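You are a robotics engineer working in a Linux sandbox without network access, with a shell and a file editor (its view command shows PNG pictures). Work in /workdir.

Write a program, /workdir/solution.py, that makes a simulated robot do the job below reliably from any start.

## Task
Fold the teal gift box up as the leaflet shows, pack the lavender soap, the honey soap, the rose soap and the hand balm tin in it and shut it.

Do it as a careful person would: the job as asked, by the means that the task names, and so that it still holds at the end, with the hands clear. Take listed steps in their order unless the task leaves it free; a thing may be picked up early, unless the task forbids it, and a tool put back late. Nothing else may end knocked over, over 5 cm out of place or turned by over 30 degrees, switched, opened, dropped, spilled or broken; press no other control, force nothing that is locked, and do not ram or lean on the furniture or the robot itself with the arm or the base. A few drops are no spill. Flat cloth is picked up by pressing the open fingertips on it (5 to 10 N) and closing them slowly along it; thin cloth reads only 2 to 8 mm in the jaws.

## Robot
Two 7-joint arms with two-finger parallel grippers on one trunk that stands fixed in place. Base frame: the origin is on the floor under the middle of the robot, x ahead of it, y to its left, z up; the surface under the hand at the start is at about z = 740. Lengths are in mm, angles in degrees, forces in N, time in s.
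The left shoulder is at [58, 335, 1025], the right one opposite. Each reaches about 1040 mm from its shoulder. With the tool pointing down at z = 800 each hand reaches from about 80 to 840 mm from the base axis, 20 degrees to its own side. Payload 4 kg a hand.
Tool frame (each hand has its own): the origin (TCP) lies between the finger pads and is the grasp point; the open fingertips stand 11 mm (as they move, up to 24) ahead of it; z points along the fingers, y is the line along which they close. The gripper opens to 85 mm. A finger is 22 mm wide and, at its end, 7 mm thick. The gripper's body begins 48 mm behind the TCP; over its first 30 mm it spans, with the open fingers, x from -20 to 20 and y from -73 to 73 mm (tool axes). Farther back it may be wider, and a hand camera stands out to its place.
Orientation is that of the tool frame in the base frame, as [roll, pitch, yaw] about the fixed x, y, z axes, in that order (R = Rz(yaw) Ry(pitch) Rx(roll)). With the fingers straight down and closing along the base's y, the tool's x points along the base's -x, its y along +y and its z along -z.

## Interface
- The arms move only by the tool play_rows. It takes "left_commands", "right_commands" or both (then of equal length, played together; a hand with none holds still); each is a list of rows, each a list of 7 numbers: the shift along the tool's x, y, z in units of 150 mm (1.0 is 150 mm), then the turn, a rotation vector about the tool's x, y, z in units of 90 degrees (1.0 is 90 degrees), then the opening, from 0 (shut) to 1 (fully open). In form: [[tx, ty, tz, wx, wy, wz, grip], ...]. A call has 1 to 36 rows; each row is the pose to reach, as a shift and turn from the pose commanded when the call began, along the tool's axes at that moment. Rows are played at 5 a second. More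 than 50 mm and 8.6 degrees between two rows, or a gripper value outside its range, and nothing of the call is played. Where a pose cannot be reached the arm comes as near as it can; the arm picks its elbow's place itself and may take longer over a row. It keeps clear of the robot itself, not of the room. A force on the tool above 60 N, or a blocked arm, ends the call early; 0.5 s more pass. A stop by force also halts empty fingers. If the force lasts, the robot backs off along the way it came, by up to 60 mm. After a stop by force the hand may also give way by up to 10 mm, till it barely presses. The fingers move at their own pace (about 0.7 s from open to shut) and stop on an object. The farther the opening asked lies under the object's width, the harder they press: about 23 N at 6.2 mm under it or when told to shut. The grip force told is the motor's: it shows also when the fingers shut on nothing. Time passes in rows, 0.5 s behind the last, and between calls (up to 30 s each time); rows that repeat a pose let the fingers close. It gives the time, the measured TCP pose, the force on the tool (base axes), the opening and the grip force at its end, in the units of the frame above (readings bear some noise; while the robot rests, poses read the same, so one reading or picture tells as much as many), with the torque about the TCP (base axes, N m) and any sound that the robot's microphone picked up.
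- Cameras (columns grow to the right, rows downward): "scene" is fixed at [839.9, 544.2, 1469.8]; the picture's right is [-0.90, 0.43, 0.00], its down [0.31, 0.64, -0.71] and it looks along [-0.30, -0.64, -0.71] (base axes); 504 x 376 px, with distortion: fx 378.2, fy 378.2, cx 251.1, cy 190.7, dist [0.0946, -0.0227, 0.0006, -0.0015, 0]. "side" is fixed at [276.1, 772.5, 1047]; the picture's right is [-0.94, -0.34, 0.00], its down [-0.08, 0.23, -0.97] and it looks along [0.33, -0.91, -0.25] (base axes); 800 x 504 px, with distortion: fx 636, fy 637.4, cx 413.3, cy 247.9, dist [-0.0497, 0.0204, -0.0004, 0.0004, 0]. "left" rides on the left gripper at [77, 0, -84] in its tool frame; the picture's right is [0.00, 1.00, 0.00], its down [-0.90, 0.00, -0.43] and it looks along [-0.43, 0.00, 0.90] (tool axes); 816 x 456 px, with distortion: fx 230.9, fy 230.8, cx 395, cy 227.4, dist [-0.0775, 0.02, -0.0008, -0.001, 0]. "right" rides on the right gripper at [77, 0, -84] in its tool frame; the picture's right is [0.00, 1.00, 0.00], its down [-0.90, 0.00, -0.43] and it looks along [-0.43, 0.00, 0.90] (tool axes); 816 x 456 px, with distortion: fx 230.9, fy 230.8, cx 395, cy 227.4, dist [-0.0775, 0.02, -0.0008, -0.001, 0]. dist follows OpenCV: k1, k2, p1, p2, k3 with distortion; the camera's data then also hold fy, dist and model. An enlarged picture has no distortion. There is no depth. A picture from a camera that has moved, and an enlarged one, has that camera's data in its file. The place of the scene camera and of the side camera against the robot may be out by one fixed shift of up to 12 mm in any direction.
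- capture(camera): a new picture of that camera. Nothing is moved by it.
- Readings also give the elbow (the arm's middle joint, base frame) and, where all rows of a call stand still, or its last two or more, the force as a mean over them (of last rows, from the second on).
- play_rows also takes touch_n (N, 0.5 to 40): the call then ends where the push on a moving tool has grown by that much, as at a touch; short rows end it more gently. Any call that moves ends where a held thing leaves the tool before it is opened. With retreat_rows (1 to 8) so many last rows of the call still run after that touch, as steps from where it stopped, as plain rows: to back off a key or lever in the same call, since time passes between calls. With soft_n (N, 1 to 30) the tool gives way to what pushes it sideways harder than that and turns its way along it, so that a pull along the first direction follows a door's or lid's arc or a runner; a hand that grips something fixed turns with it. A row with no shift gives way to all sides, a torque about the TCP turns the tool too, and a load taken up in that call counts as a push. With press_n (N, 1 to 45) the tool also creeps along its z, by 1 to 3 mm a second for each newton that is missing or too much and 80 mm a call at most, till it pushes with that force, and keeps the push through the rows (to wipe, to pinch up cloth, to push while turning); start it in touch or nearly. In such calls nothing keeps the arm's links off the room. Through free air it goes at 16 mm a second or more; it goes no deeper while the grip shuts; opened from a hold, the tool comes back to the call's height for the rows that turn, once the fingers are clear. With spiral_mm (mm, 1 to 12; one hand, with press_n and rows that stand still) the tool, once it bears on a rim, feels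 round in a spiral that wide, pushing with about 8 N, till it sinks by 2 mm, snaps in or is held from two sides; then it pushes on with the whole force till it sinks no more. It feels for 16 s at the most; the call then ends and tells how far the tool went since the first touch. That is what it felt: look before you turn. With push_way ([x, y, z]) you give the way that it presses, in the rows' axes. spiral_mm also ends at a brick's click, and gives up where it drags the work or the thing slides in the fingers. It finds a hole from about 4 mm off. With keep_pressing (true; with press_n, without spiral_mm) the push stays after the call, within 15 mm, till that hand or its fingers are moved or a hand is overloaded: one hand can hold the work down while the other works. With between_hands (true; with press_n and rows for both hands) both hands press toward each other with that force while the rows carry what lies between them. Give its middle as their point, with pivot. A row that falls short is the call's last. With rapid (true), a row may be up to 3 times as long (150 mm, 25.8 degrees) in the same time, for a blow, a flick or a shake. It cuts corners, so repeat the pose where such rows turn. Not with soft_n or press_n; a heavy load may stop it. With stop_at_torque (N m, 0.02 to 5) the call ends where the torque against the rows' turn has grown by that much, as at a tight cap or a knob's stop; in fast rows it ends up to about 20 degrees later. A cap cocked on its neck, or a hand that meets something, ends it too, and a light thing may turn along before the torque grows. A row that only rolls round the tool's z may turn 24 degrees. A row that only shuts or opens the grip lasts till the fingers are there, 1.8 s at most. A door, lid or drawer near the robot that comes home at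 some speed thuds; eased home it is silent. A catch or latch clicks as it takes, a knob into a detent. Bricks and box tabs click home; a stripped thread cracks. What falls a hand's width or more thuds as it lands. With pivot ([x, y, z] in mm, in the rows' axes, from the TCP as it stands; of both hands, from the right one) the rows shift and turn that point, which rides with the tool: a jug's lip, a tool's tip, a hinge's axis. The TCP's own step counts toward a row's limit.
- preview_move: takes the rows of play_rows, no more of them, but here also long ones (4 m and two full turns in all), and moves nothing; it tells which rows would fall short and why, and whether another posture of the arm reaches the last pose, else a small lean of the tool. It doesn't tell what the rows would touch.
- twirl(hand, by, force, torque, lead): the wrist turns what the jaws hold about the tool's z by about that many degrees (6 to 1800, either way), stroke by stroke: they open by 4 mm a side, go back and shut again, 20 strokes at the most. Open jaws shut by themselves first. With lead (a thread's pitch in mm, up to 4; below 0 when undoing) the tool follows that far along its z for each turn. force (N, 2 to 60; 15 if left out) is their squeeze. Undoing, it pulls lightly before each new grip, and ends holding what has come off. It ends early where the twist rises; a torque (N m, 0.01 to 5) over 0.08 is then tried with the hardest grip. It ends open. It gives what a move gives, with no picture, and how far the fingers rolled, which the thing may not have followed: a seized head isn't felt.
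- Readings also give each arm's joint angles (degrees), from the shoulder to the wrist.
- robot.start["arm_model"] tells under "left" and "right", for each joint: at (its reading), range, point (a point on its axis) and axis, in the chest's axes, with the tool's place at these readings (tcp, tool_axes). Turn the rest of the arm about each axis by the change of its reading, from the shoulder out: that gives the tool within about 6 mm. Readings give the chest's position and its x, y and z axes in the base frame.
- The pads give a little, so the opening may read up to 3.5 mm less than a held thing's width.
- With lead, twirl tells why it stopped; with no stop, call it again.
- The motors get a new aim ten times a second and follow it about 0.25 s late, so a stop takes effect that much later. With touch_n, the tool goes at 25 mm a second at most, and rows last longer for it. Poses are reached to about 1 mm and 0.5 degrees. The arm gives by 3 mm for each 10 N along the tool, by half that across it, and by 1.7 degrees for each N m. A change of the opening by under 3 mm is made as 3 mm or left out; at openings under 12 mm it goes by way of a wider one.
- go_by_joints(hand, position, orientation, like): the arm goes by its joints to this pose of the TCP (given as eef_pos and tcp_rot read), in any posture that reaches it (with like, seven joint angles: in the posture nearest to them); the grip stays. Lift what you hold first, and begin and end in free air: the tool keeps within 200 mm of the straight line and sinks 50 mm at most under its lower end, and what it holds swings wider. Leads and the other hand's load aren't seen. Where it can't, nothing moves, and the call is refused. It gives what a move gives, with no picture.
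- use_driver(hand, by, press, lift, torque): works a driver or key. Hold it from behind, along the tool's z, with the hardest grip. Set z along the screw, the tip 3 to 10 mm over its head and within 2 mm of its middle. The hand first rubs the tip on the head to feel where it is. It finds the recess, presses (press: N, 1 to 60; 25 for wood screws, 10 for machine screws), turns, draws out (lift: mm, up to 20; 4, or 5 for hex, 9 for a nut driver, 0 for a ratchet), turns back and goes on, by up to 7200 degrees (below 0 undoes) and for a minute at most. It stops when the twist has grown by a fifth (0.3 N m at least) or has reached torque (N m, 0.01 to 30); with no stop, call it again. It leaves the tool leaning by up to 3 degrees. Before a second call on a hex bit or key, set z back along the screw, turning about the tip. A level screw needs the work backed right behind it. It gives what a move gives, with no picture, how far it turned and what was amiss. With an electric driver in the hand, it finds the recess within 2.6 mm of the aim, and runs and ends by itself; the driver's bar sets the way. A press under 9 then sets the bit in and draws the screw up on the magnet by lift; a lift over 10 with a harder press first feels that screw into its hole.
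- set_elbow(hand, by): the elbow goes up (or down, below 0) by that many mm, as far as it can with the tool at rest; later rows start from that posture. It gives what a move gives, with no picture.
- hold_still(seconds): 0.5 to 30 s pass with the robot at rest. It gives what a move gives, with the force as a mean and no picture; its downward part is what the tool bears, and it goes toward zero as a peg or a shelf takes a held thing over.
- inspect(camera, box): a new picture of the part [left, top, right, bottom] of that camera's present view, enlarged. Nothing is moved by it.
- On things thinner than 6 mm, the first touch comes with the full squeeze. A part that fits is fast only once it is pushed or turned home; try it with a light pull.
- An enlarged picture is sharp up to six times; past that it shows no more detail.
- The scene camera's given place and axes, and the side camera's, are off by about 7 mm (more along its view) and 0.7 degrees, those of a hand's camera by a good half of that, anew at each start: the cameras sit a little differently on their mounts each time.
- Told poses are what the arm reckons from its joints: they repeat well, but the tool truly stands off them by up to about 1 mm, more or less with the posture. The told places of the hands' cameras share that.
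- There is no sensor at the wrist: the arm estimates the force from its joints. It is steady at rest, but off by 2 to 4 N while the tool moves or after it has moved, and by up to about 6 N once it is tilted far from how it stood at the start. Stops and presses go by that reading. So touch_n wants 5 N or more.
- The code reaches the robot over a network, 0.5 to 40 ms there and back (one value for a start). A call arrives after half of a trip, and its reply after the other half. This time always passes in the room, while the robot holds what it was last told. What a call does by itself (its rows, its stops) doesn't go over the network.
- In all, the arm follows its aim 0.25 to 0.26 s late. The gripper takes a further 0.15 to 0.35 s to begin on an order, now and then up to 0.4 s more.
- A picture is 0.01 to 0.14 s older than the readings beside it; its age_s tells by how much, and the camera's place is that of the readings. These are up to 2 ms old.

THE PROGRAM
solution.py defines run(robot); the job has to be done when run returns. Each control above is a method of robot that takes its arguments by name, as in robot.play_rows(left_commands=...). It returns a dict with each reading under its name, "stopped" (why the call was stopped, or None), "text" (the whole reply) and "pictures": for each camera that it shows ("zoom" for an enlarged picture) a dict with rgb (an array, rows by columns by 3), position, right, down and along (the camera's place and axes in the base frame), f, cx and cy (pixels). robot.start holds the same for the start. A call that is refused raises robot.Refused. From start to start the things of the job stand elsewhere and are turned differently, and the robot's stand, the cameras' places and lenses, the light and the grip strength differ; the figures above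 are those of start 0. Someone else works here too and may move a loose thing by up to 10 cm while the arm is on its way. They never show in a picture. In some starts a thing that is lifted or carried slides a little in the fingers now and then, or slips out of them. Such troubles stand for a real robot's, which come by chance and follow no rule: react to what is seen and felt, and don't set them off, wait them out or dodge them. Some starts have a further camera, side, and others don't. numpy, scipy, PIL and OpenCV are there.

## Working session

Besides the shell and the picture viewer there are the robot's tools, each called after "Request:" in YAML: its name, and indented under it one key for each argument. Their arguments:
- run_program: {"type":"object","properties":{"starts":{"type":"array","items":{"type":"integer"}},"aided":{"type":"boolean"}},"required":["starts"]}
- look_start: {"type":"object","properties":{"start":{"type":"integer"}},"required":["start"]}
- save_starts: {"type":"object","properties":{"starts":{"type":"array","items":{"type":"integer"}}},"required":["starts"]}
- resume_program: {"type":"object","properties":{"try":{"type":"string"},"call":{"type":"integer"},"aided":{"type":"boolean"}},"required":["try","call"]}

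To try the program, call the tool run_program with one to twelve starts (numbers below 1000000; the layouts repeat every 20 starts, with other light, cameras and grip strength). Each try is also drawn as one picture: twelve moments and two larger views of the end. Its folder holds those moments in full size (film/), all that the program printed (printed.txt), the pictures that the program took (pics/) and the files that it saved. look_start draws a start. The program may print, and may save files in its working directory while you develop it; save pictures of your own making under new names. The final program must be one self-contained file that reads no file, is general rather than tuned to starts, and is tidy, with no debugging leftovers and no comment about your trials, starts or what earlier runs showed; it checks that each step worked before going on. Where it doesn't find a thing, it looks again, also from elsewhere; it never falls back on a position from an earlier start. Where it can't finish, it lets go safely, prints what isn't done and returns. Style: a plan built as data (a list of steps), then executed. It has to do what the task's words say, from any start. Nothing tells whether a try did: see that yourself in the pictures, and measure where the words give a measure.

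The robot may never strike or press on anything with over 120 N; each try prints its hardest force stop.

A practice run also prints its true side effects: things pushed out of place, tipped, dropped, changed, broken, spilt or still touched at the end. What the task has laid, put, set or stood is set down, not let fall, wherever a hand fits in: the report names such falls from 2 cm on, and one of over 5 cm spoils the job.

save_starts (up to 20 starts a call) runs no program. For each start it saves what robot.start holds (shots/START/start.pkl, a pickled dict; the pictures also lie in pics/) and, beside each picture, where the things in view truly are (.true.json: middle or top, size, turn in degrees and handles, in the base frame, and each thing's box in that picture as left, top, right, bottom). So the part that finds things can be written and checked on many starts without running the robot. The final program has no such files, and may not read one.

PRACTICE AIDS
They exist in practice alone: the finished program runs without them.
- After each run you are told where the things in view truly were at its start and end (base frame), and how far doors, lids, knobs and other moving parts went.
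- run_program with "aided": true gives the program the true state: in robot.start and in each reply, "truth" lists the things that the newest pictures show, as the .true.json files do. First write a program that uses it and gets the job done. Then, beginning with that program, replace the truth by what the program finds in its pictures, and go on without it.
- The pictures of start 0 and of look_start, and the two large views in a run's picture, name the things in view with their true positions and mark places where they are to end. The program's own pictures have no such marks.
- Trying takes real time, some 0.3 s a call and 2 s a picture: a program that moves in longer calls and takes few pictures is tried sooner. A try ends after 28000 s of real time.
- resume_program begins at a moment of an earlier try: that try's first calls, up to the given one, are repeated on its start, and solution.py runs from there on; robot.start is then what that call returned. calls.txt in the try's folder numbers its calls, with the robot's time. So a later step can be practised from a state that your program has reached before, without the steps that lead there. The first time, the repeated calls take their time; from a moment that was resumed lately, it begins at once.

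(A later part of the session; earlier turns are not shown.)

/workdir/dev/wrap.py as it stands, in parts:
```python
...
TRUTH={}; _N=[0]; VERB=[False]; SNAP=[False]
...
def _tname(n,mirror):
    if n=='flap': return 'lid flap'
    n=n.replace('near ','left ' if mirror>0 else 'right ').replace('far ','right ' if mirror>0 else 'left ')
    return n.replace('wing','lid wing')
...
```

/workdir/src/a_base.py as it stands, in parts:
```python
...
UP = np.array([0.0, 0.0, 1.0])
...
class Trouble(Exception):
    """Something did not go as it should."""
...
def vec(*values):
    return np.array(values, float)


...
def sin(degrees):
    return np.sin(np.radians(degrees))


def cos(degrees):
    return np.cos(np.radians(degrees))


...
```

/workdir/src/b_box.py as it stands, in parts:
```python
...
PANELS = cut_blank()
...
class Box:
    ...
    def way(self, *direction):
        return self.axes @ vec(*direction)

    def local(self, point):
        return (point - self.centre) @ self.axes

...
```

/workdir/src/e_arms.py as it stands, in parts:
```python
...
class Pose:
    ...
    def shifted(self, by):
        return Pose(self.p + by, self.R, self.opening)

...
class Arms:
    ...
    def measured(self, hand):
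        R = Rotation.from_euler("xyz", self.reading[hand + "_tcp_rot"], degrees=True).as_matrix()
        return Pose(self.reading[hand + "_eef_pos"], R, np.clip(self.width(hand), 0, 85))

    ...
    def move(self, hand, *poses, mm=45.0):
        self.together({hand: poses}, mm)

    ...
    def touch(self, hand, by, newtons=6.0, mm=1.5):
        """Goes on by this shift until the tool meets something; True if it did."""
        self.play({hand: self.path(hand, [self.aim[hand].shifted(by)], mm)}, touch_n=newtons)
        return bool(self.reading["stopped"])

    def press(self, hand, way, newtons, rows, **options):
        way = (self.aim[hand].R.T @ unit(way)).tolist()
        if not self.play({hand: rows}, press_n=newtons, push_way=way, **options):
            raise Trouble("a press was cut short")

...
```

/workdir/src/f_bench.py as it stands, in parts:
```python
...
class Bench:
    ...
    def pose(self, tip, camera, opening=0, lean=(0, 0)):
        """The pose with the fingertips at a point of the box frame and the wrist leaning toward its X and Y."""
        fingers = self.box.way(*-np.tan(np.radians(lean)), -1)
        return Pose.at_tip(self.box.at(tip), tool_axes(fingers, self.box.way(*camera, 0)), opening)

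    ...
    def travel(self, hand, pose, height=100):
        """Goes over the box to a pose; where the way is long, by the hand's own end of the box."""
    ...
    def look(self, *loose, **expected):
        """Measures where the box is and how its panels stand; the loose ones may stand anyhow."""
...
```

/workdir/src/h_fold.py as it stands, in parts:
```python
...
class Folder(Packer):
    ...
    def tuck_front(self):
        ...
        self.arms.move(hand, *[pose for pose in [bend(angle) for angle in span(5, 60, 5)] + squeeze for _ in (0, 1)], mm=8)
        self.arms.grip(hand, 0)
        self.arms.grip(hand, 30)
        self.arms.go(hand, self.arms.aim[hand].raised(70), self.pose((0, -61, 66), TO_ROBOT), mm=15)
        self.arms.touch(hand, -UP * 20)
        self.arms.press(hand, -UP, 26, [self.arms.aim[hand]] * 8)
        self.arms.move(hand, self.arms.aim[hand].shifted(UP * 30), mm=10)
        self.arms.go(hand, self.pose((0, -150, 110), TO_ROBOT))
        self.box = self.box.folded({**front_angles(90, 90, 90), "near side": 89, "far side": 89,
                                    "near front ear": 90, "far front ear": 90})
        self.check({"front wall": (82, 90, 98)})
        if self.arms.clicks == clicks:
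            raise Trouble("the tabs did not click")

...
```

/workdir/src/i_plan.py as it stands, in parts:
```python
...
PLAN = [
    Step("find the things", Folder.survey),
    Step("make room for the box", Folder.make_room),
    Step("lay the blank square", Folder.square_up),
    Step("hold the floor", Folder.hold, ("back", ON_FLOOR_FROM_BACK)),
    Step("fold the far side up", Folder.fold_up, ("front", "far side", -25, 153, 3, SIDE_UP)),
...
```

```bash
cd /workdir && cat src/g_items.py dev/wrap.py dev/mk.sh dev/m.py dev/p.sh
```

```text
# ---------------------------------------------------------------- handling the items

WORK_AREA = [(-175, -205, 0), (175, -205, 0), (175, 380, 0), (-175, 380, 0)]
DRAG_POINTS = [[(0, -145, 0), (0, 257, 0)], [(-126, 0, 0), (126, 0, 0)],
               [(126, -90, 0), (-116, 190, 0)], [(-126, -90, 0), (116, 190, 0)]]
GRIP_HEIGHT, CARRY_HEIGHT, OVER_WALLS = 8.5, 40, 72


class Packer(Bench):
    """Makes room for the box, lays it square and packs it."""

    def __init__(self, robot):
        super().__init__(robot)
        self.packed = {}
        self.carrying = None

    def slide_path(self):
        """Places of the blank on its way to the goal, kept off the leaflet."""
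        middle, start = vec(0, 40, 0), Box(self.box.centre, self.box.yaw, self.goal.mirror)
        limit = max(self.leaflet - 30, start.outline()[:, 0].max())
        places = []
        for t in np.linspace(0, 1, 25):
            box = start.moved(turned=t * wrap(self.goal.yaw - start.yaw))
            box = box.moved((1 - t) * start.at(middle) + t * self.goal.at(middle) - box.at(middle))
            places.append(box.moved(vec(min(0.0, limit - box.outline()[:, 0].max()), 0, 0)))
        return places

    def make_room(self):
        """Chooses where the box is to be folded and moves the items that would be in the way."""
        mirror = 1 if abs(wrap(self.box.yaw)) < 90 else -1
        self.goal = Box((min(self.leaflet - 232, 510), -30 * mirror, TABLE), 90 - 90 * mirror, mirror)
        self.box = Box(self.box.centre, self.box.yaw, mirror)
        corners = np.vstack([box.outline() for box in self.slide_path()] + [self.goal.at(WORK_AREA)])
        area = cv2.convexHull(corners[:, :2].astype(np.float32))

        def clearance(place):
            return -cv2.pointPolygonTest(area, (float(place[0]), float(place[1])), True)

        for name in ITEMS:
            x, y, _ = place = self.items[name].place
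            if clearance(place) < 42:
                spots = table_grid(vec(self.goal.centre[0] + 55, 385 * np.sign(y), TABLE), (95, 115), 10).reshape(-1, 3)
                free = [spot for spot in spots if clearance(spot) > 52
                        and all(np.linalg.norm(spot - other) > 100 for other in self.other_places(name))]
                if not free:
                    raise Trouble("there is no room for the %s" % name)
                self.park(name, min(free, key=lambda spot: np.linalg.norm(spot - place)))

    def park(self, name, spot):
        hand = self.fetch(name)
        aim = self.arms.aim[hand]
        above = Pose.at_tip(spot + UP * CARRY_HEIGHT, DOWN, aim.opening)
        self.arms.go(hand, above, mm=30)
        self.set_down(hand, TABLE)
        self.items[name] = Sighting(spot, 90.0, 1.0)

    def square_up(self):
        """Slides the flat blank to its goal under the fingertips of both hands."""
        for _ in range(6):
            path = [box for box in self.slide_path() if abs(wrap(box.yaw - self.box.yaw)) < 46]
            if np.linalg.norm(self.box.centre - self.goal.centre) < 14 and abs(wrap(self.box.yaw - self.goal.yaw)) < 3:
                return
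            halfway = path[len(path) // 2]
            pair = max(DRAG_POINTS, key=lambda pair: abs(unit(np.diff(halfway.at(pair), axis=0)[0])[1]))
            points = dict(zip(HANDS, sorted(pair, key=lambda point: -halfway.at(point)[1])))

            def finger(hand, box, height):
                taut = UP * height + (path.index(box) / len(path)) * 3 * unit(points[hand] - np.mean(pair, axis=0))
                return Pose.at_tip(box.at(points[hand] + taut), DOWN, 0)

            self.arms.together({hand: [self.arms.aim[hand].raised(110), finger(hand, path[0], 110)] for hand in HANDS})
            self.box = path[0]
            self.look()
            if np.linalg.norm(self.box.centre - path[0].centre) > 8:
                continue
            self.arms.together({hand: [finger(hand, path[0], 8)] for hand in HANDS}, mm=20)
            rows = {hand: [finger(hand, box, 8) for box in path[:1] * 8 + path] for hand in HANDS}
            if not self.arms.play(rows, press_n=9):
                raise Trouble("the blank does not slide")
            self.arms.together({hand: [self.arms.aim[hand].raised(110)] for hand in HANDS}, mm=25)
            self.box = path[-1]
            self.look()
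        raise Trouble("the blank does not lie square")

    def grip_axes(self, hand, name):
        """The tool's axes for taking an item: by its ends, with the fingers clear of its neighbours."""
        place, yaw, _ = self.items[name]
        round_one = ITEMS[name].length == ITEMS[name].width

        def cost(R):
            fingers = [place + side * 50 * R[:, 1] for side in (-1, 1)]
            room = min(np.linalg.norm(finger - other) for finger in fingers for other in self.other_places(name))
            camera = place + 77 * R[:, 0]
            twist = SIDE[hand] * lean_and_yaw(hand, R)[1]
            return (abs(twist - 80) + 1000 * (not -20 < twist < 275) + 10 * max(0, 65 - room)
                    + 3 * max(0, camera[0] - self.leaflet + 60) * (abs(camera[1]) < abs(place[1]) + 20)
                    + 2 * max(0, place[0] - 77 * R[0, 0] - 760))

        yaws = np.arange(0, 360, 15) if round_one else (yaw - 90, yaw + 90)
        return min((turn(UP, yaw) @ DOWN for yaw in yaws), key=cost)

    def locate(self, name):
        """Brings a hand over the item, with its camera above it, and measures where it lies."""
        item = ITEMS[name]
        for _ in range(5):
            place = self.items[name].place
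            hand = "left" if place[1] > 0 else "right"
            R = self.grip_axes(hand, name)
            hover = Pose(place - 50 * R[:, 0] + UP * 110, R, 85).within_reach(hand)
            height = 100 if max(self.box.angles.values()) < 20 else 200
            far = np.linalg.norm((hover.p - self.arms.aim[hand].p)[:2]) > 120
            self.arms.go(hand, *[pose.raised(height).within_reach(hand) for pose in (self.arms.aim[hand], hover)] * int(far), hover)
            views, taken = self.views(hand), self.other_places(name)
            rough = spot_item(views, item, place, (130, 130), 2.5, np.arange(0, 180, 10), taken)
            fine = spot_item(views, item, rough.place, (6, 6), 1, rough.yaw + np.arange(-8, 9, 2), taken)
            near = np.linalg.norm(fine.place - place) < 25
            if fine.score > (FAINT if near else SURE):
                self.items[name] = fine
                if near:
                    return hand
            else:
                self.find_items(self.overlook(), [name])
        raise Trouble("the %s is not to be found" % name)

    def fetch(self, name):
        """Picks an item up; returns the hand that holds it."""
        hand, item = self.locate(name), ITEMS[name]
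        R = min((self.grip_axes(hand, name) @ turn(UP, half) for half in (0, 180)),
                key=lambda R: abs(R - self.arms.aim[hand].R).sum())
        grasp = Pose.at_tip(self.items[name].place + UP * GRIP_HEIGHT, R, item.length).opened(item.length + 15)
        self.arms.go(hand, grasp.shifted(UP * 40).within_reach(hand), grasp.shifted(UP * 14).within_reach(hand), mm=25)
        if self.arms.touch(hand, -UP * 14, 10, 3):
            raise Trouble("the fingers met something at the %s" % name)
        self.carrying = hand, name
        self.arms.grip(hand, item.length - 12)
        self.arms.move(hand, self.arms.aim[hand].shifted(UP * (CARRY_HEIGHT - GRIP_HEIGHT)), mm=12)
        self.check_grip()
        return hand

    def check_grip(self):
        hand, name = self.carrying
        if abs(self.arms.width(hand) - ITEMS[name].length + 1.5) > 5:
            raise Trouble("the %s is not in the fingers" % name)

    def set_down(self, hand, surface):
        """Lowers what the hand carries until it rests, and lets it go."""
        self.check_grip()
        name = self.carrying[1]
        height = self.arms.measured(hand).tip[2] - surface - GRIP_HEIGHT
        self.arms.move(hand, self.arms.aim[hand].shifted(-UP * max(0.0, height - 26)), mm=12)
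        self.arms.touch(hand, -UP * (min(height, 26) + 4))
        if self.arms.measured(hand).tip[2] > surface + GRIP_HEIGHT + 12:
            raise Trouble("something is in the way of the %s" % name)
        self.arms.grip(hand, ITEMS[name].length + 7)
        self.carrying = None
        self.arms.move(hand, self.arms.aim[hand].raised(OVER_WALLS), mm=15)

    def pack(self, name, column):
        """Puts an item into the box, in the row on the side that it comes from."""
        hand = "left" if self.items[name].place[1] > 0 else "right"
        self.step_aside(HANDS[hand == "left"], 120)
        hand = self.fetch(name)
        opening = self.arms.aim[hand].opening
        if self.role(hand) == "back":
            slot, camera = (44 * column, 28), TO_FRONT
            lane = [self.pose((160, y, CARRY_HEIGHT), AWAY, opening) for y in (340, 40)]
        else:
            slot, camera = (44 * column, -24), TO_BACK
            lane = [self.pose((slot[0], -150, CARRY_HEIGHT), camera, opening)]
        self.arms.move(hand, *[pose.within_reach(hand) for pose in lane], mm=30)
        self.look()
        above = self.pose((*slot, OVER_WALLS), camera, ITEMS[name].length).opened(opening)
        self.arms.go(hand, self.arms.aim[hand].raised(OVER_WALLS + 4), above, mm=25)
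        self.set_down(hand, TABLE + CARD)
        place = self.box.at((*slot, CARD))
        self.items[name] = spot_item(self.views(hand), ITEMS[name], place, (12, 12), 1.5,
                                     self.box.yaw + np.arange(-15, 16, 5), [])
        if self.items[name].score < FAINT:
            raise Trouble("the %s is not to be seen in the box" % name)
        self.packed[name] = slot


# ======== debug wrapper
import pickle as _pk, traceback as _tb, time as _time
TRUTH={}; _N=[0]; VERB=[False]; SNAP=[False]
def _truth(r):
    for t in r.get('truth',[]) or []: TRUTH[t['name'].replace('teal gift box ','')]=t
def _short(n): return ''.join(w[0] for w in n.split()) if ' ' in n else n[:3]
class _Spy:
    def __init__(s,r): s._r=r; s.start=r.start; s.Refused=r.Refused; s.n=0; s.last=r.start; s.stop=0
    def __getattr__(s,k):
        def f(**kw):
            r=getattr(s._r,k)(**kw); s.n+=1; _truth(r)
            if k in('capture','inspect'): s.pic=r; return r
            s.last=r
            odd=[l[:170] for l in r['text'].split('\n') if not l.startswith(('chest','left_','right_','t:')) and 'joints allow' not in l and 'changed by as much as was asked' not in l and l.strip()]
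            hs=[h for h in HANDS if h+'_commands' in kw or kw.get('hand')==h]
            big=[h for h in hs if np.linalg.norm(r[h+'_wrist_force'])>25 and 'press_n' not in kw]
            if VERB[0] or odd or big:
                o=f"   #{s.n} t={r['t']:.0f}"
                for h in hs:
                    p=vec(*r[h+'_eef_pos']); R=Rotation.from_euler('xyz',r[h+'_tcp_rot'],degrees=True).as_matrix()
                    p=p+R[:,2]*finger_reach(r[h+'_grip_width']); b=JOB[0].box if JOB else None
                    o+=f" {h[0].upper()}{np.round(b.local(p) if b else p,1).tolist()} F{np.round(r[h+'_wrist_force']).astype(int).tolist()} w{r[h+'_grip_width']:.0f}".replace(', ',' ')
                print(o,'|'.join(odd))
            return r
        return f
JOB=[]
def _tname(n,mirror):
    if n=='flap': return 'lid flap'
    n=n.replace('near ','left ' if mirror>0 else 'right ').replace('far ','right ' if mirror>0 else 'left ')
    return n.replace('wing','lid wing')
def _report(J,tag):
    b=J.box; t=TRUTH.get('teal gift box'); o=f'  {tag} #{J.robot.n} at {np.round(b.centre[:2]).tolist()} {b.yaw:.1f}'
    if t: o+=f" err {np.round(b.centre[:2]-t['centre'][:2],1).tolist()} {wrap(b.yaw-t['yaw']):.1f}"+(f" TILT {t['tilt']}" if t['tilt'] else '')
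    for n,a in b.angles.items():
        tr=TRUTH.get(_tname(n,b.mirror),{}).get('now')
        key=(round(a/3),None if tr is None else round(tr/3))
        if _LAST.get(n,(0,0))!=key and (abs(a)>1 or abs(tr or 0)>1): o+=f" {_short(n)}={a:.0f}"+('' if tr is None else f'/{tr:.0f}')
        _LAST[n]=key
    print(o.replace(', ',' '))
_LAST={}
def snap(J,tag,at=(0,0,30),mm=420,cam='side'):
    pic=J.robot.start['pictures'].get(cam) or _CAM.get(cam)
    if pic is None: pic=_CAM[cam]=J.robot.capture(camera=cam)['pictures'][cam]
    P=J.box.at(at); u,v=View(cam,pic).project(P); H,W=pic['rgb'].shape[:2]
    w=min(W,mm*pic['f']/np.linalg.norm(P-pic['position'])); h=w*H/W
    u=np.clip(u,w/2,W-w/2); v=np.clip(v,h/2,H-h/2)
    r=J.robot.inspect(camera=cam,box=[int(u-w/2),int(v-h/2),int(u+w/2),int(v+h/2)])
    cv2.imwrite('z%03d_%s.png'%(J.robot.n,tag),r['pictures']['zoom']['rgb'][...,::-1])
    if 'truth' in r: _report(J,'snap '+tag)
_CAM={}
_look=Bench.look; _views=Bench.views
def _dviews(J,*c):
    J._v=_views(J,*c); return J._v
def _dlook(J,*a,**k):
    prior=J.box
    try: return _look(J,*a,**k)
    finally:
        _report(J,'look')
        _pk.dump((prior.centre,prior.yaw,prior.mirror,prior.angles,a,J.mounts,J.robot.n,dict(TRUTH),J.box.centre,J.box.yaw,J.box.angles),open('look%03d.pkl'%J.robot.n,'wb'))
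Bench.look=_dlook; Bench.views=_dviews
_spot=spot_item
def spot_item(views,item,middle,reach,*a):
    r=_spot(views,item,middle,reach,*a); n=[k for k,v in ITEMS.items() if v is item][0]; t=TRUTH.get(n)
    if reach[0]!=130 or r.score<.5: print(f"  spot {n[:4]} {np.round(r.place[:2]).tolist()} {r.yaw:.0f} s={r.score:.2f}"+(f" err {np.round(r.place[:2]-t['centre'][:2]).tolist()} {wrap(r.yaw-t['yaw'],180):.0f} z{t['centre'][2]:.0f} tilt{t['tilt']}" if t else ''))
    return r
def _state(J):
    d={k:v for k,v in vars(J).items() if k not in('robot','arms','_v')}
    def plain(v):
        if isinstance(v,Box): return 'Box(%r,%r,%r,%r)'%(v.centre.tolist(),v.yaw,v.mirror,{k:float(x) for k,x in v.angles.items()})
        if isinstance(v,Pose): return 'Pose(%r,np.array(%r),%r)'%(v.p.tolist(),v.R.tolist(),v.opening)
        if isinstance(v,Sighting): return 'Sighting(vec(*%r),%r,%r)'%(v.place.tolist(),float(v.yaw),float(v.score))
        if isinstance(v,np.ndarray): return 'np.array(%r)'%v.tolist()
        if isinstance(v,dict): return '{'+','.join('%r:%s'%(k,plain(x)) for k,x in v.items())+'}'
        if isinstance(v,(np.floating,float)): return 'float(%r)'%str(v)
        return repr(v)
    return '(%s,%s)'%(plain(d),plain(J.arms.aim))
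_init=Folder.__init__
def _dinit(J,robot):
    _init(J,robot); JOB.append(J)
    if RESUME:
        vars(J).update(RESUME[2][0]); J.arms.aim=RESUME[2][1]; robot.n=RESUME[1]
Folder.__init__=_dinit
def _wrapstep(i,st):
    def f(J,*a):
        print(f"[{i}] {st.what} #{J.robot.n} t={J.robot.last['t']:.0f} wall={_time.time()-_T0:.0f}")
        open('state%02d_%d.txt'%(i,J.robot.n),'w').write('RESUME=(%d,%d,%s)\n'%(i,J.robot.n,_state(J)))
        VERB[0]=i in VERBOSE_STEPS
        try: r=st.action(J,*a)
        except Trouble as e:
            print('  TROUBLE',e); raise
        if i in SNAP_STEPS: snap(J,'s%02d'%i)
        return r
    return st._replace(action=f)
_T0=_time.time(); RESUME=None; VERBOSE_STEPS=(); SNAP_STEPS=(); LAST_STEP=99
_run=globals().get('run')
def run(robot):
    global PLAN
    PLAN=[_wrapstep(i,s) for i,s in enumerate(PLAN)][RESUME[0] if RESUME else 0:LAST_STEP+1]
    robot=_Spy(robot); _truth(robot.start)
    if _run: return _run(robot)
    J=Folder(robot)
    try:
        for st in PLAN: st.action(J,*st.arguments)
    except Trouble: snap(J,'fail')
#!/bin/bash
# mk.sh final | mk.sh 'python settings' [state file]
cd /workdir
python - "$@" <<'P'
import glob,sys
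s='\n\n'.join(open(f).read().strip('\n')+'\n' for f in sorted(glob.glob('src/[a-z]_*.py')))
if sys.argv[1:]!=['final']:
    s+=open('dev/wrap.py').read()
    for a in sys.argv[1:]: s+=(open(a).read() if a.endswith(('.txt','.py')) else a)+'\n'
open('solution.py','w').write(s); compile(s,'solution.py','exec')
P
import sys,glob,os,cv2,numpy as np
# usage: m.py cols pattern... (latest run) ; env RUN overrides
run=os.environ.get('RUN')
run=sorted(glob.glob('/workdir/runs/'+(run or '')+'*'))[-1]
cols=int(sys.argv[1]); fs=[]
for p in sys.argv[2:]: fs+=sorted(glob.glob(f'{run}/{p}.png'))
w=int(os.environ.get('W',min(800,1800//cols))); h=w*5//8
ims=[]
for f in fs:
    im=cv2.imread(f); s=min(w/im.shape[1],h/im.shape[0]); im=cv2.resize(im,None,fx=s,fy=s,interpolation=cv2.INTER_AREA)
    im=(255*(im/255.)**float(os.environ.get('G',0.8))).astype('u1')
    o=np.zeros((h,w,3),'u1'); o[:im.shape[0],:im.shape[1]]=im[:h,:w]
    cv2.putText(o,os.path.basename(f)[:-4],(4,18),0,.6,(0,0,255),2); ims.append(o)
while len(ims)%cols: ims.append(ims[0]*0)
cv2.imwrite('/workdir/v.png',np.vstack([np.hstack(ims[i:i+cols]) for i in range(0,len(ims),cols)]))
print(run,len(fs))
#!/bin/bash
# print latest run, dropping named hinges: p.sh 'regex' [head lines]
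r=$(ls -d /workdir/runs/${RUN}* | tail -1)
cut -c1-330 $r/printed.txt | sed -E "s/'($1)': -?[0-9.]*,? ?//g" | head -${2:-200}
```

```bash
cd /workdir && cat src/c_see.py src/d_items.py
```

```text
# ---------------------------------------------------------------- pictures

def hues(rgb):
    """Two measures of colour and a weak one of brightness; exposure and colour cast only shift them."""
    red, green, blue = cv2.split(np.log(np.asarray(rgb, np.float32) + 25))
    return cv2.merge([1.5 * (red - green), blue - green, 0.15 * green])


class View:
    """A picture without its lens distortion, and the place of the camera that took it."""

    def __init__(self, camera, picture, mount=np.zeros(6)):
        self.camera = camera
        self.K = np.array([[picture["f"], 0, picture["cx"]],
                           [0, picture.get("fy", picture["f"]), picture["cy"]], [0, 0, 1]])
        self.told = vec(*picture["position"]), np.array([picture[axis] for axis in ("right", "down", "along")])
        self.remount(mount)
        rgb = np.ascontiguousarray(picture["rgb"], np.uint8)
        self.rgb = cv2.undistort(rgb, self.K, vec(*picture.get("dist", [0] * 5))).astype(np.float32)
        red, green, blue = cv2.split(cv2.GaussianBlur(self.rgb, (0, 0), 0.7))
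        bright = np.maximum(red, green)
        self.tint = green - red
        teal = (self.tint > 0.15 * (green + red) + 3) & (blue > red)
        bare = ~teal & (bright > 0.33 * np.percentile(bright, 80))
        self.evidence = teal.astype(np.float32) - bare
        label = green - blue > 0.5 * self.tint
        self.plain = (bare | teal & label).astype(np.float32)
        self.table_hues = np.median(hues(self.rgb[::4, ::4])[bare[::4, ::4]], axis=0)

    def remount(self, mount):
        """Corrects the told place by a shift and a turn along the camera's own axes."""
        position, axes = self.told
        self.position = position + mount[:3] @ axes
        self.axes = Rotation.from_rotvec(np.radians(mount[3:])).as_matrix() @ axes

    def depth(self, points):
        return (points - self.position) @ self.axes[2]

    def project(self, points):
        rays = (points - self.position) @ (self.K @ self.axes).T
        return rays[..., :2] / np.maximum(rays[..., 2:], 1.0)

    def on_plane(self, pixels, z):
        """Where the rays of these pixels meet the height z."""
        rays = np.insert(np.asarray(pixels, float), 2, 1, axis=-1) @ np.linalg.inv(self.K).T @ self.axes
        return self.position + rays * (z - self.position[2]) / np.minimum(rays[..., 2:], -0.02)

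    def sample(self, image, pixels):
        return cv2.remap(image, pixels.astype(np.float32), None, cv2.INTER_LINEAR)

    def faces(self, box):
        """For each panel the side that is turned to the camera: its flat corners and its present ones."""
        folds, eye = box.folds(), box.local(self.position)
        for name, panel in PANELS.items():
            R, t = folds[name]
            flat = np.insert(panel.outline, 2, CARD * ((eye - t) @ R[:, 2] > CARD / 2), axis=1)
            yield name, flat, box.at(flat @ R.T + t)

    def draw(self, box, scale=1.0):
        """The pixels that the box would cover."""
        mask = np.zeros([int(n * scale) for n in self.tint.shape], np.uint8)
        folds = box.folds()
        shapes = [corners for _, _, corners in self.faces(box)]
        for name, panel in PANELS.items():
            if box.angles[name] > 5:
                ends = panel.outline[abs((panel.outline - panel.hinge[:2]) @ panel.outward[:2]) < 0.1]
                flat = np.insert(ends, 2, 0, axis=1)
                own, parent = (flat @ folds[n][0].T + folds[n][1] for n in (name, panel.parent))
                shapes.append(box.at(np.vstack([own, parent[::-1]])))
        for corners in shapes:
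            corners = self._in_front(corners)
            if len(corners) > 2:
                pixels = (self.project(corners) + 0.5) * scale - 0.5
                cv2.fillPoly(mask, [np.round(pixels * 8).astype(np.int32)], 1, shift=3)
        return mask

    def _in_front(self, corners):
        depth = self.depth(corners) - 15
        if depth.min() > 0:
            return corners
        kept = []
        for a, b, da, db in zip(corners, np.roll(corners, -1, 0), depth, np.roll(depth, -1)):
            kept += [a] * int(da > 0) + ([a + (b - a) * da / (da - db)] if da * db < 0 else [])
        return np.array(kept)


def match_outline(view, box, window):
    """Points on the box's outline as it would look, each with the edge of teal that lies nearest in the picture."""
    names, flat, points, ahead = [], [], [], []
    for name, corners, placed in view.faces(box):
        for a, b, pa, pb in zip(corners, np.roll(corners, -1, 0), placed, np.roll(placed, -1, 0)):
            count = int(np.linalg.norm(b - a) / 4)
            for t in (np.arange(1, count) / count if count > 2 else []):
                names.append(name)
                flat.append(a + t * (b - a))
                points.append(pa + t * (pb - pa))
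                ahead.append(pa + (t + 0.01) * (pb - pa))
    names, flat, points = np.array(names), np.array(flat), np.array(points)
    pixels = view.project(points)
    normals = (view.project(np.array(ahead)) - pixels)[:, ::-1] * [1, -1]
    normals /= np.linalg.norm(normals, axis=1, keepdims=True) + 1e-9
    covered = view.sample(view.draw(box).astype(np.float32),
                          pixels[:, None] + normals[:, None] * vec(-5, -2.5, 2.5, 5)[:, None])
    normals *= np.where(covered[:, 1] > covered[:, 2], 1, -1)[:, None]
    on_outline = abs(covered @ vec(1, 1, -1, -1)) > 1.7

    offsets = np.arange(-window - 3, window + 3.1, 0.5)
    lines = pixels[:, None] + normals[:, None] * offsets[:, None]
    tint, evidence = view.sample(view.tint, lines), view.sample(view.evidence, lines)
    drop = np.maximum(tint[:, :-2] - tint[:, 2:], 0)
    is_edge = (evidence[:, :-12] > 0.5) & (evidence[:, 12:] < -0.5)
    strength = drop[:, 5:-5] * is_edge * np.exp(-(offsets[6:-6] / window) ** 2)
    around = strength.argmax(axis=1)[:, None] + np.arange(1, 10)
    weights = np.take_along_axis(drop, around, axis=1) ** 2 + 1e-9
    found = (weights * offsets[1:-1][around]).sum(axis=1) / weights.sum(axis=1)
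    keep = on_outline & (strength.max(axis=1) > 0) & (view.depth(points) > 30)
    return names[keep], flat[keep], normals[keep], (pixels + normals * found[:, None])[keep]


def outline_errors(view, box, folds, match):
    names, flat, normals, seen = match
    points = np.zeros_like(flat)
    for name in set(names):
        points[names == name] = flat[names == name] @ folds[name][0].T + folds[name][1]
    return ((view.project(box.at(points)) - seen) * normals).sum(axis=1)


def fit_outline(views, build, spreads, windows):
    """Finds the unknowns, expected near zero within `spreads`, with which build(unknowns) fits the pictures."""
    unknowns, errors = np.zeros(len(spreads)), np.zeros(0)
    for window in windows:
        box = build(unknowns)
        matches = [match_outline(view, box, window) for view in views]

        def measure(values):
            trial = build(values)
            folds = trial.folds()
            return np.concatenate([outline_errors(v, trial, folds, m) for v, m in zip(views, matches)])

        errors = measure(unknowns)
        slopes = np.column_stack([(measure(unknowns + step) - errors) / 0.01 for step in np.eye(len(spreads)) * 0.01])
        change = np.zeros(len(spreads))
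        for _ in range(6):
            weights = 0.25 / (1 + ((errors + slopes @ change) / (window / 4)) ** 2)
            normal = slopes.T @ (slopes * weights[:, None]) + np.diag(spreads ** -2.0)
            change = -np.linalg.solve(normal, slopes.T @ (errors * weights) + unknowns / spreads ** 2)
        unknowns, errors = unknowns + change, errors + slopes @ change
    return unknowns, errors


def agreement(views, box):
    """How much teal the box would explain, less the bare table that it would hide, in pixels."""
    return sum(4.0 * (view.draw(box, 0.5) * view.evidence[::2, ::2][:len(view.tint) // 2, :view.tint.shape[1] // 2]).sum()
               for view in views)


def fit_mounts(views, box):
    """The flat blank's place and the errors of the cameras' mounts, from pictures taken at several poses."""
    cameras = sorted({view.camera for view in views})

    def build(unknowns):
        for view in views:
            view.remount(unknowns[3:].reshape(-1, 6)[cameras.index(view.camera)])
        return box.moved(vec(*unknowns[:2], 0), unknowns[2])

    spreads = [vec(3, 3, 7, 0.4, 0.4, 0.4) * (1 if camera in HANDS else 2) for camera in cameras]
    unknowns, _ = fit_outline(views, build, np.concatenate([(20, 20, 5), *spreads]), (16, 10, 5, 3, 2))
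    return build(unknowns), dict(zip(cameras, unknowns[3:].reshape(-1, 6)))


def fit_box(views, box, loose):
    """The box as the pictures show it near the given place, or None if they show it otherwise."""
    for name in loose:
        trials = [box.folded({name: angle}) for angle in np.append(np.arange(0, 126, 6), box.angles[name])]
        box = max(trials, key=lambda trial: agreement(views, trial) - 8 * abs(trial.angles[name] - box.angles[name]))
    free = [name for name, panel in PANELS.items()
            if panel.parent and (name in loose or box.angles[name] or box.angles[panel.parent])]

    def build(unknowns):
        angles = {name: box.angles[name] + change for name, change in zip(free, unknowns[3:])}
        return box.moved(vec(*unknowns[:2], 0), unknowns[2]).folded(angles)

    unknowns, errors = fit_outline(views, build, vec(10, 10, 3, *[8] * len(free)), (14, 8, 4, 2))
    return build(unknowns) if (abs(errors) < 1.5).sum() > 80 else None


def table_grid(middle, half, step):
    x, y = np.meshgrid(*[np.arange(-h, h + 1, step) for h in half], indexing="ij")
    return middle + np.stack([x, y, 0 * x], axis=-1)


def search_box(views, box, reach, turns):
    """The best place for the box within `reach` of the given one, among the given turns."""
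    step, size = 5.0, 320
    wide = table_grid(box.centre + UP * CARD, (size + reach, size + reach), step)
    narrow = table_grid(box.centre + UP * CARD, (size, size), step)
    best = (-np.inf, box)
    seen = [view.sample(view.evidence, view.project(wide)) for view in views]
    for turned in turns:
        trial = box.moved(turned=turned)
        if max(box.angles.values()) < 1:
            above = trial.local(narrow)[..., :2].astype(np.float32)
            shapes = [cv2.remap(FLAT_SHAPE, above + 320, None, cv2.INTER_LINEAR)] * len(views)
        else:
            shapes = [view.sample(view.draw(trial).astype(np.float32), view.project(narrow)) for view in views]
        scores = sum(cv2.matchTemplate(a, b, cv2.TM_CCORR) for a, b in zip(seen, shapes))
        if scores.max() > best[0]:
            shift = vec(*np.unravel_index(scores.argmax(), scores.shape)) * step - reach
            best = (scores.max(), trial.moved(vec(*shift, 0)))
    return best[1]


def flat_shape():
    shape = np.zeros((640, 640), np.float32)
    for panel in PANELS.values():
        cv2.fillPoly(shape, [np.round(panel.outline + 320).astype(np.int32)], 1.0)
    return shape


FLAT_SHAPE = flat_shape()


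# ---------------------------------------------------------------- the things to pack, and the leaflet

Item = namedtuple("Item", "length width height colour")
ITEMS = {
    "lavender soap": Item(66, 42, 20, (188, 157, 202)),
    "honey soap": Item(66, 42, 20, (232, 205, 130)),
    "rose soap": Item(66, 42, 20, (238, 192, 195)),
    "hand balm tin": Item(43, 43, 19, (122, 175, 127)),
}
WOOD, PAPER, METAL = (200, 172, 130), (245, 240, 225), (175, 165, 148)
Sighting = namedtuple("Sighting", "place yaw score")


def item_pattern(item, yaw, step):
    """How an item looks from above, and the weights that set its coloured part against its pale one."""
    half = int((np.hypot(item.length, item.width) / 2 + 2) / step) * step
    along, across, _ = np.moveaxis(abs(table_grid(0, (half, half), step) @ turn(UP, yaw)), -1, 0)
    if item.length == item.width:
        whole = np.hypot(along, across) - item.length / 2
        pale, paleness = np.maximum(whole, -4 - whole), METAL
    else:
        whole = np.maximum(along - item.length / 2, across - item.width / 2)
        pale, paleness = np.maximum(whole, along - 12), PAPER
    whole, pale = (np.clip(0.5 - outside / step, 0, 1) for outside in (whole, pale))
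    shares = np.stack([1 - whole, whole - pale, pale], axis=-1)
    weights = (whole - pale) / (whole - pale).sum() - pale / pale.sum()
    return hues(shares @ np.array([WOOD, item.colour, paleness])), weights.astype(np.float32)


def likeness(picture, pattern, weights):
    """For each place in the picture, from 0 to 1, how well both the pattern's shape and its colour fit."""
    shape = np.maximum(cv2.matchTemplate(picture, pattern, cv2.TM_CCOEFF_NORMED), 0)
    colour = np.stack([cv2.matchTemplate(hue, weights, cv2.TM_CCORR) for hue in cv2.split(picture)[:2]], axis=-1)
    wanted = unit(np.tensordot(weights, pattern[..., :2]))
    return shape * np.maximum(colour @ wanted / (np.linalg.norm(colour, axis=-1) + 1e-3), 0) ** 2


def from_above(view, grid):
    """The picture laid out on a grid, with the box, the fingers and all that is unseen painted like the table."""
    pixels = view.project(grid)
    picture = hues(view.sample(view.rgb, pixels))
    picture[view.sample(view.plain, pixels) < 0.9] = view.table_hues
    grain = np.random.default_rng(0).normal(0, 0.02, picture.shape)
    return picture + grain.astype(np.float32)


def spot_item(views, item, middle, reach, step, turns, taken):
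    """The place and turn, within `reach` of `middle` and off the places taken, that look most like the item."""
    turns = [0.0] if item.length == item.width else turns
    patterns = [item_pattern(item, yaw, step) for yaw in turns]
    reach = np.round(vec(*reach) / step) * step
    places = table_grid(middle, reach, step)
    grid = table_grid(middle + UP * (item.height - 1), reach + len(patterns[0][0]) // 2 * step, step)
    pictures = [from_above(view, grid) for view in views]
    scores = np.array([[likeness(picture, *pattern) for pattern in patterns] for picture in pictures])
    for place in taken:
        scores *= np.linalg.norm((places - place)[..., :2], axis=-1) > 36
    best = np.unravel_index((scores ** 3).sum(axis=0).argmax(), scores.shape[1:])
    return Sighting(places[best[1:]], turns[best[0]], max(score[best] for score in scores))


def leaflet_foot(views, box):
    """How far ahead the leaflet stands, told from its lowest teal drawings."""
    grid = table_grid(vec(750, 0, TABLE), (300, 500), 3)
    drawings = []
    for view in views:
        pixels = view.project(grid)
        on_box = view.sample(cv2.dilate(view.draw(box), np.ones((13, 13), np.uint8)), pixels)
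        teal = (view.sample(view.evidence, pixels) > 0.9) & (view.sample(view.plain, pixels) < 0.1) & (on_box == 0)
        teal = cv2.morphologyEx(teal.astype(np.uint8), cv2.MORPH_OPEN, np.ones((5, 5), np.uint8))
        drawings += list(grid[teal > 0, 0])
    return min(drawings, default=np.inf) - 40
```

```bash
cd /workdir && ls -d runs/035* && cat runs/035_start19/printed.txt | cut -c1-220 | tail -15; cat runs/035_start19/calls.txt | tail -15; grep -n "def flip" -A45 dev/*.py | cut -c1-220 | head -90
```

```text
runs/035_start0
runs/035_start19
runs/035_start3
  look #35 at [502.0 40.0] 259.7 err [-0.8 0.3] -0.3
  look #40 at [504.0 41.0] 224.0 err [-1.2 -0.3] 0.0
  look #43 at [504.0 41.0] 224.0 err [-1.1 -0.2] 0.0
  look #48 at [514.0 32.0] 187.6 err [-0.1 0.2] -0.4
  look #51 at [514.0 32.0] 187.5 err [-0.2 -0.1] -0.5
  look #56 at [512.0 30.0] 182.7 err [-0.6 0.5] -0.3
  snap s02 #57 at [512.0 30.0] 182.7 err [-0.6 0.5] -0.3
[3] hold the floor #57 t=94 wall=110
  look #63 at [512.0 29.0] 182.7 err [-0.6 -0.0] -0.3
  look #68 at [513.0 29.0] 182.7 err [-0.4 0.3] -0.3
  snap s03 #69 at [513.0 29.0] 182.7 err [-0.4 0.3] -0.3
[4] fold the far side up #69 t=108 wall=124
  look #80 at [514.0 31.0] 183.3 err [-0.3 0.2] 0.3
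  TROUBLE the far side stands at -1 degrees
  snap fail #81 at [514.0 31.0] 183.3 err [-0.3 0.2] 0.3
67 107.6 s capture
68 107.7 s capture
69 107.8 s inspect
70 113.9 s play_rows
71 114.6 s play_rows
72 116.9 s play_rows
73 117.8 s play_rows
74 122.7 s play_rows
75 124.3 s play_rows
76 129.7 s play_rows
77 133.2 s hold_still
78 136.2 s play_rows
79 136.3 s capture
80 136.3 s capture
81 136.5 s inspect
dev/fr.py:25:    def flip(s,h,hinge,out,L,over,tag,n=12,dwell=3):
dev/fr.py-26-        a,F=s.a,s.F
dev/fr.py-27-        hinge=vec(*hinge,0); out=vec(*out,0)
dev/fr.py-28-        P=lambda r,z: s.F.pose(hinge+out*(r+11)+UP*z,out[:2])
dev/fr.py-29-        a.go(h,s.up(h,90),P(L+7,90),P(L+7,7))
dev/fr.py-30-        a.touch(h,-UP*9,5,1)
dev/fr.py-31-        way=F.way(*-out)
dev/fr.py-32-        st=a.aim[h]
dev/fr.py-33-        arc=lambda t: way*L*(1-cos(t))+UP*L*sin(t)
dev/fr.py-34-        a.press(h,way,n,[st]*7+[st.shifted(arc(t)) for t in np.arange(3,45.1,3)])
dev/fr.py-35-        s.look(tag+'_lift',hinge)
dev/fr.py-36-        st=a.aim[h]
dev/fr.py-37-        a.move(h,*[st.shifted(arc(t)-arc(45)) for t in (50,55)],mm=6)
dev/fr.py-38-        hh=L*sin(55)
dev/fr.py-39-        def Q(t,r): return P(r*cos(t)+1.4*sin(t),1.4+r*sin(t)-1.4*cos(t))
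dev/fr.py-40-        a.move(h,P(1.4,hh),*[Q(t,np.interp(t,[90,125],[hh,0.75*L])) for t in np.linspace(95,over,int((over-95)/6)+2)],mm=6)
dev/fr.py-41-        s.robot.hold_still(seconds=dwell)
dev/fr.py-42-        s.look(tag+'_over',hinge)
dev/fr.py-43-        a.move(h,a.aim[h].shifted(UP*12),P(-5,L+12),P(15,L+25),mm=10)
dev/fr.py-44-        s.look(tag+'_free',hinge)
dev/fr.py-45-    def against(s,q,n,cam,lean=(0,0),opening=0,finger=None):
dev/fr.py-46-        """pose whose finger touches the plane through q with normal n (box frame)"""
dev/fr.py-47-        R=s.F.pose((0,0,0),cam,opening,lean).R; M=s.F.B.T@R
dev/fr.py-48-        if finger is None:
dev/fr.py-49-            V=np.array([(x,y*w,-z) for x in(-11,11) for y in(-1,1) for w,z in((7,0),(13.5,7))]); c=vec(0,0,0)
dev/fr.py-50-        else:
dev/fr.py-51-            sg=np.sign(M[:,1]@finger)
dev/fr.py-52-            V=np.array([(x,sg*w,-z) for x in(-11,11) for w,z in((-3.5,0),(3.5,0),(10,7))]); c=vec(0,sg*(opening/2+3.5),0)
dev/fr.py-53-        d=(-(V@M.T)@n).max()
dev/fr.py-54-        return s.F.pose(q+n*d-M@c,cam,opening,lean)
dev/fr.py-55-    def ear(s,h,sx,sy,over,tag,dwell=3,r=42,z=9,lean=14,cam=None):
dev/fr.py-56-        a=s.a
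dev/fr.py-57-        def P(t,z=z,gap=0,r=r):
dev/fr.py-58-            d=vec(-sx*sin(t),sy*cos(t),0); n=vec(sx*cos(t),sy*sin(t),0)
dev/fr.py-59-            return s.against(vec(101.5*sx,63*sy,z)+d*r+n*(1.4+gap),n,cam or (sx,0),lean*n[:2])
dev/fr.py-60-        a.go(h,s.up(h,75),P(-25,75,8),P(-25,z,8))
dev/fr.py-61-        a.move(h,*[P(t) for t in np.linspace(-20,45,8)],mm=12)
dev/fr.py-62-        s.look(tag+'_45',(101*sx,63*sy,20))
dev/fr.py-63-        a.move(h,*[P(t) for t in np.linspace(55,over,10)],mm=12)
dev/fr.py-64-        s.robot.hold_still(seconds=dwell)
dev/fr.py-65-        s.look(tag+'_over',(101*sx,63*sy,20))
dev/fr.py-66-        a.move(h,*[P(t) for t in np.linspace(over,65,7)[1:]],P(65,75),mm=15)
dev/fr.py-67-        s.look(tag+'_free',(101*sx,63*sy,20))
dev/fr.py-68-    @staticmethod
dev/fr.py-69-    def chain(t1,t2,r):
dev/fr.py-70-        d=lambda t: vec(0,-cos(t),sin(t)); t=t1+2*t2
--
dev/t1.py:16:def flip(robot,a,F,h,holder,hinge,out,L,cam,over,tag):
dev/t1.py-17-    hinge=vec(*hinge,0); out=vec(*out,0)
dev/t1.py-18-    P=lambda r,z: F.pose(hinge+out*(r+11)+UP*z,cam)
dev/t1.py-19-    a.go(h,P(L+7,110),P(L+7,8))
dev/t1.py-20-    a.touch(h,-UP*9,5,1)
dev/t1.py-21-    way=F.way(*-out)
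dev/t1.py-22-    st=a.aim[h]
dev/t1.py-23-    a.press(h,way,16,[st]*7+[st.shifted(UP*z) for z in np.arange(2,0.68*L,2)])
dev/t1.py-24-    snap(robot,F.at(*hinge),tag=tag+'_lift')
dev/t1.py-25-    a.move(h,a.aim[h].shifted(-way*12-UP*6),P(L+3,3),mm=8)
dev/t1.py-26-    snap(robot,F.at(*hinge),tag=tag+'_rel')
dev/t1.py-27-    st=a.aim[h]
dev/t1.py-28-    a.press(h,way,9,[st]*5+[st.shifted(UP*z) for z in np.arange(2.5,0.52*L,2.5)])
dev/t1.py-29-    snap(robot,F.at(*hinge),tag=tag+'_lift2')
dev/t1.py-30-    F.c=true_box()[0]
dev/t1.py-31-    hh=0.68*L
dev/t1.py-32-    a.move(h,P(5,hh+1.4),mm=4)
dev/t1.py-33-    for o in over:
dev/t1.py-34-        u=(-hh*cos(o)-1.4)/sin(o)
dev/t1.py-35-        a.move(h,P(-u,hh+1.4),mm=3)
dev/t1.py-36-        snap(robot,F.at(*hinge),tag=tag+'_over%d'%o)
dev/t1.py-37-        a.move(h,P(15,hh+1.4),mm=5)
dev/t1.py-38-        snap(robot,F.at(*hinge),tag=tag+'_free')
dev/t1.py-39-    a.move(h,P(20,110))
dev/t1.py-40-
dev/t1.py-41-def run(robot):
dev/t1.py-42-    a=Arms(robot); _truth(robot.start)
dev/t1.py-43-    F=Frame([562,-71,740],7.9)
dev/t1.py-44-    a.go('right',Pose([450,-300,950],DOWN,0))
dev/t1.py-45-    a.go('left',F.pose((0,30,120),(0,-1),85),F.pose((0,30,10),(0,-1),85))
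dev/t1.py-46-    a.touch('left',-UP*15)
dev/t1.py-47-    G=Frame([500,-40,740],0)
dev/t1.py-48-    z=a.aim['left'].p[2]
dev/t1.py-49-    end=G.pose((0,30,0),(0,-1),85); end.p[2]=z
dev/t1.py-50-    a.press('left',-UP,10,[a.aim['left']]*3+between('left',a.aim['left'],end,6,1.5))
dev/t1.py-51-    a.move('left',a.aim['left'].shifted(UP*40))
dev/t1.py-52-    snap(robot,G.c,600,'drag')
dev/t1.py-53-    F=Frame(*true_box())
dev/t1.py-54-    hold(a,F,'left',(0,35),30)
dev/t1.py-55-    snap(robot,F.c,400,'hold'); F=Frame(*true_box())
dev/t1.py-56-    flip(robot,a,F,'right','left',(101.5,-25),(1,0),48,(-1,0),(100,110,120),'far')
dev/t1.py-57-    F=Frame(*true_box())
dev/t1.py-58-    flip(robot,a,F,'right','left',(-101.5,-25),(-1,0),48,(-1,0),(115,125),'near')
```

```bash
cd /workdir && dev/mk.sh 'VERBOSE_STEPS=(4,5);LAST_STEP=1' runs/035_start19/state04_69.txt; sed -i 's/PLAN=\[_wrapstep(i,s) for i,s in enumerate(PLAN)\]\[RESUME\[0\] if RESUME else 0:LAST_STEP+1\]/PLAN=[_wrapstep(i,s) for i,s in enumerate(PLAN)][RESUME[0] if RESUME else 0:LAST_STEP+1]/' dev/wrap.py; dev/mk.sh 'VERBOSE_STEPS=(4,5);LAST_STEP=5' runs/035_start19/state04_69.txt; ls runs/035_start19 | head -30
```

```text
calls.txt
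film
film.png
look035.pkl
look040.pkl
look043.pkl
look048.pkl
look051.pkl
look056.pkl
look063.pkl
look068.pkl
look080.pkl
pics
printed.txt
solution.py
state00_0.txt
state01_10.txt
state02_32.txt
state03_57.txt
state04_69.txt
z057_s02.png
z069_s03.png
z081_fail.png
```

Request:
resume_program:
  try: "035_start19"
  call: 69
  aided: true

```text
start 19: the program ran to its end; ended at 136 s after 13 calls; force stops 0; side effects: gift box is still touched; picture: runs/036_start19/film.png
truly, at the start (base frame, mm): teal gift box middle [503.0, 40.0, 741.0], turned -100.0 degrees; lavender soap middle [729.0, 345.0, 750.0], turned -58.0 degrees; teal gift box inside top [504.0, 40.0, 743.0], turned -100.0 degrees; honey soap middle [642.0, 313.0, 750.0], turned 173.0 degrees; rose soap middle [557.0, -161.0, 750.0], turned -67.0 degrees; hand balm tin middle [607.0, -330.0, 749.0], turned -123.0 degrees; teal gift box left side middle [525.0, 164.0, 741.0], turned to 0.0 degrees (shut 90.0, open 0.0); teal gift box left front ear middle [434.0, 180.0, 741.0], turned to -0.0 degrees (shut 90.0, open 0.0); teal gift box left back ear middle [614.0, 148.0, 741.0], turned to 0.0 degrees (shut 90.0, open 0.0); teal gift box right side middle [480.0, -83.0, 741.0], turned to 0.0 degrees (shut 90.0, open 0.0); teal gift box right front ear middle [390.0, -67.0, 741.0], turned to -0.0 degrees (shut 90.0, open 0.0); teal gift box right back ear middle [569.0, -99.0, 741.0], turned to 0.0 degrees (shut 90.0, open 0.0); teal gift box front wall middle [413.0, 56.0, 741.0], turned to -0.0 degrees (shut 90.0, open 0.0); teal gift box left lid wing middle [699.0, 122.0, 741.0], turned to 0.0 degrees (shut 90.0, open 0.0); teal gift box wall top middle [386.0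, 61.0, 741.0], turned to -0.0 degrees (shut 90.0, open 0.0); teal gift box inner wall middle [360.0, 66.0, 741.0], turned to -0.0 degrees (shut 90.0, open 0.0)
truly, at the end (base frame, mm): teal gift box middle [514.0, 31.0, 741.0], turned -177.0 degrees; lavender soap middle [729.0, 345.0, 750.0], turned -58.0 degrees; teal gift box inside top [514.0, 30.0, 743.0], turned -177.0 degrees; honey soap middle [642.0, 313.0, 750.0], turned 173.0 degrees; rose soap middle [541.0, -411.0, 750.0], turned 90.0 degrees; hand balm tin middle [651.0, -410.0, 749.0], turned -48.0 degrees; teal gift box back wall middle [519.0, -59.0, 741.0], turned to 0.0 degrees (shut 90.0, open 0.0); teal gift box left side middle [639.0, 39.0, 742.0], turned to 0.0 degrees (shut 90.0, open 0.0); teal gift box lid middle [524.0, -145.0, 742.0], turned to -0.0 degrees (shut 90.0, open 0.0); teal gift box left back ear middle [644.0, -52.0, 742.0], turned to 0.0 degrees (shut 90.0, open 0.0); teal gift box left front ear middle [634.0, 131.0, 742.0], turned to 0.0 degrees (shut 90.0, open 0.0); teal gift box right back ear middle [394.0, -66.0, 742.0], turned to 0.0 degrees (shut 90.0, open 0.0); teal gift box right side middle [388.0, 24.0, 742.0], turned to 0.0 degrees (shut 90.0, open 0.0); teal gift box front wall middle [509.0, 122.0, 742.0], turned to 0.0 degrees (shut 90.0, open 0.0); teal gift box wall top middle [507.0, 149.0, 742.0], turned to -0.0 degrees (shut 90.0, open 0.0); teal gift box left lid wing middle [639.0, -141.0, 742.0], turned to 0.0 degrees (shut 90.0, open 0.0)
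truly, parts that move: teal gift box left side turns from 90 (shut) to 0 (open) degrees: 0 at the start, 0 to 0 on the way, 0 at the end; teal gift box left front ear turns from 90 (shut) to 0 (open) degrees: -0 at the start, -0 to -0 on the way, 0 at the end; teal gift box left back ear turns from 90 (shut) to 0 (open) degrees: 0 at the start, 0 to 0 on the way, 0 at the end; teal gift box right side turns from 90 (shut) to 0 (open) degrees: 0 at the start, 0 to 0 on the way, 0 at the end; teal gift box right front ear turns from 90 (shut) to 0 (open) degrees: -0 at the start, -0 to -0 on the way, 0 at the end; teal gift box right back ear turns from 90 (shut) to 0 (open) degrees: 0 at the start, 0 to 0 on the way, 0 at the end; teal gift box front wall turns from 90 (shut) to 0 (open) degrees: -0 at the start, -0 to -0 on the way, 0 at the end; teal gift box left lid wing turns from 90 (shut) to 0 (open) degrees: 0 at the start, 0 to 0 on the way, 0 at the end
[4] fold the far side up #69 t=108 wall=102
   #70 t=114 L[166.0 -25.5 6.6] F[-2 0 -1] w0 
   #71 t=115 L[167.8 -24.2 7.0] F[-2 0 0] w0 
   #72 t=117 L[168.0 -24.9 -0.3] F[-2 -1 1] w0 
   #73 t=118 L[168.3 -24.8 -0.2] F[-2 0 -1] w0 
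   #74 t=122 L[92.7 -24.5 34.6] F[0 1 -1] w0 
   #75 t=124 L[86.1 -24.6 40.2] F[-1 1 -1] w0 
   #76 t=129 L[63.9 -25.2 24.2] F[-1 -1 0] w0 
   #77 t=133 
   #78 t=136 L[138.2 -25.3 92.6] F[-1 -2 -1] w0 
  look #80 at [514.0 31.0] 183.3 err [-0.0 0.2] 0.3
  TROUBLE the far side stands at -1 degrees
  snap fail #82 at [514.0 31.0] 183.3 err [-0.0 0.2] 0.3
```

```bash
cd /workdir && cat > dev/x1.py <<'E'
def _exp(J,*a):
    hand=J.hand('front'); A=J.arms
    for name in ('far side','near side'):
      panel=PANELS[name]; hinge=panel.hinge*[1,1,0]+vec(0,-25,0); o=panel.outward
      edge=lambda t: hinge+48*(cos(t)*o+sin(t)*UP)
      fingers=lambda e: J.pose(e+11*o,o[:2])
      for dz,N in ((0.7,12),(0,12),(-1,12),(-2,12),(-1,8),(-1,16)):
        VERB[0]=False
        J.travel(hand,fingers(edge(0)+6*o+UP*7),30 if (dz,N)!=(0.7,12) else 100)
        hit=A.touch(hand,-UP*14,5,1)
        z0=J.box.local(A.measured(hand).tip)[2]; f0=J.robot.last[hand+'_wrist_force']
        st=A.aim[hand].shifted(UP*dz)
        A.press(hand,J.box.way(*-o),N,[st]*7+[st.shifted(J.box.way(*(edge(t)-edge(0)))) for t in (3,6,9,12)])
        p=J.box.local(A.measured(hand).tip); f=J.robot.last[hand+'_wrist_force']
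        J.robot.capture(camera=hand)
        print(name,dz,N,'hit',hit,'z0 %.1f'%z0,np.round(f0),'end',np.round(p,1),np.round(f),'angle',TRUTH[_tname(name,J.box.mirror)]['now'])
        if abs(p[0])>150:
            st=A.aim[hand]
            A.press(hand,J.box.way(*-o),N,[st.shifted(J.box.way(*(edge(t)-edge(12)))) for t in (12,12,9,6,3,0,-1,-1)])
            A.move(hand,A.aim[hand].shifted(J.box.way(*o)*8))
        J.look()
    raise Trouble('end')
PLAN[4]=PLAN[4]._replace(action=_exp)
E
sed -i "s/if VERB\[0\] or odd or big:/if VERB[0] or (odd and not (len(odd)==1 and 'touch' in odd[0])) or big:/" dev/wrap.py
dev/mk.sh 'LAST_STEP=4' runs/035_start19/state04_69.txt dev/x1.py
```

```text
(no output)
```

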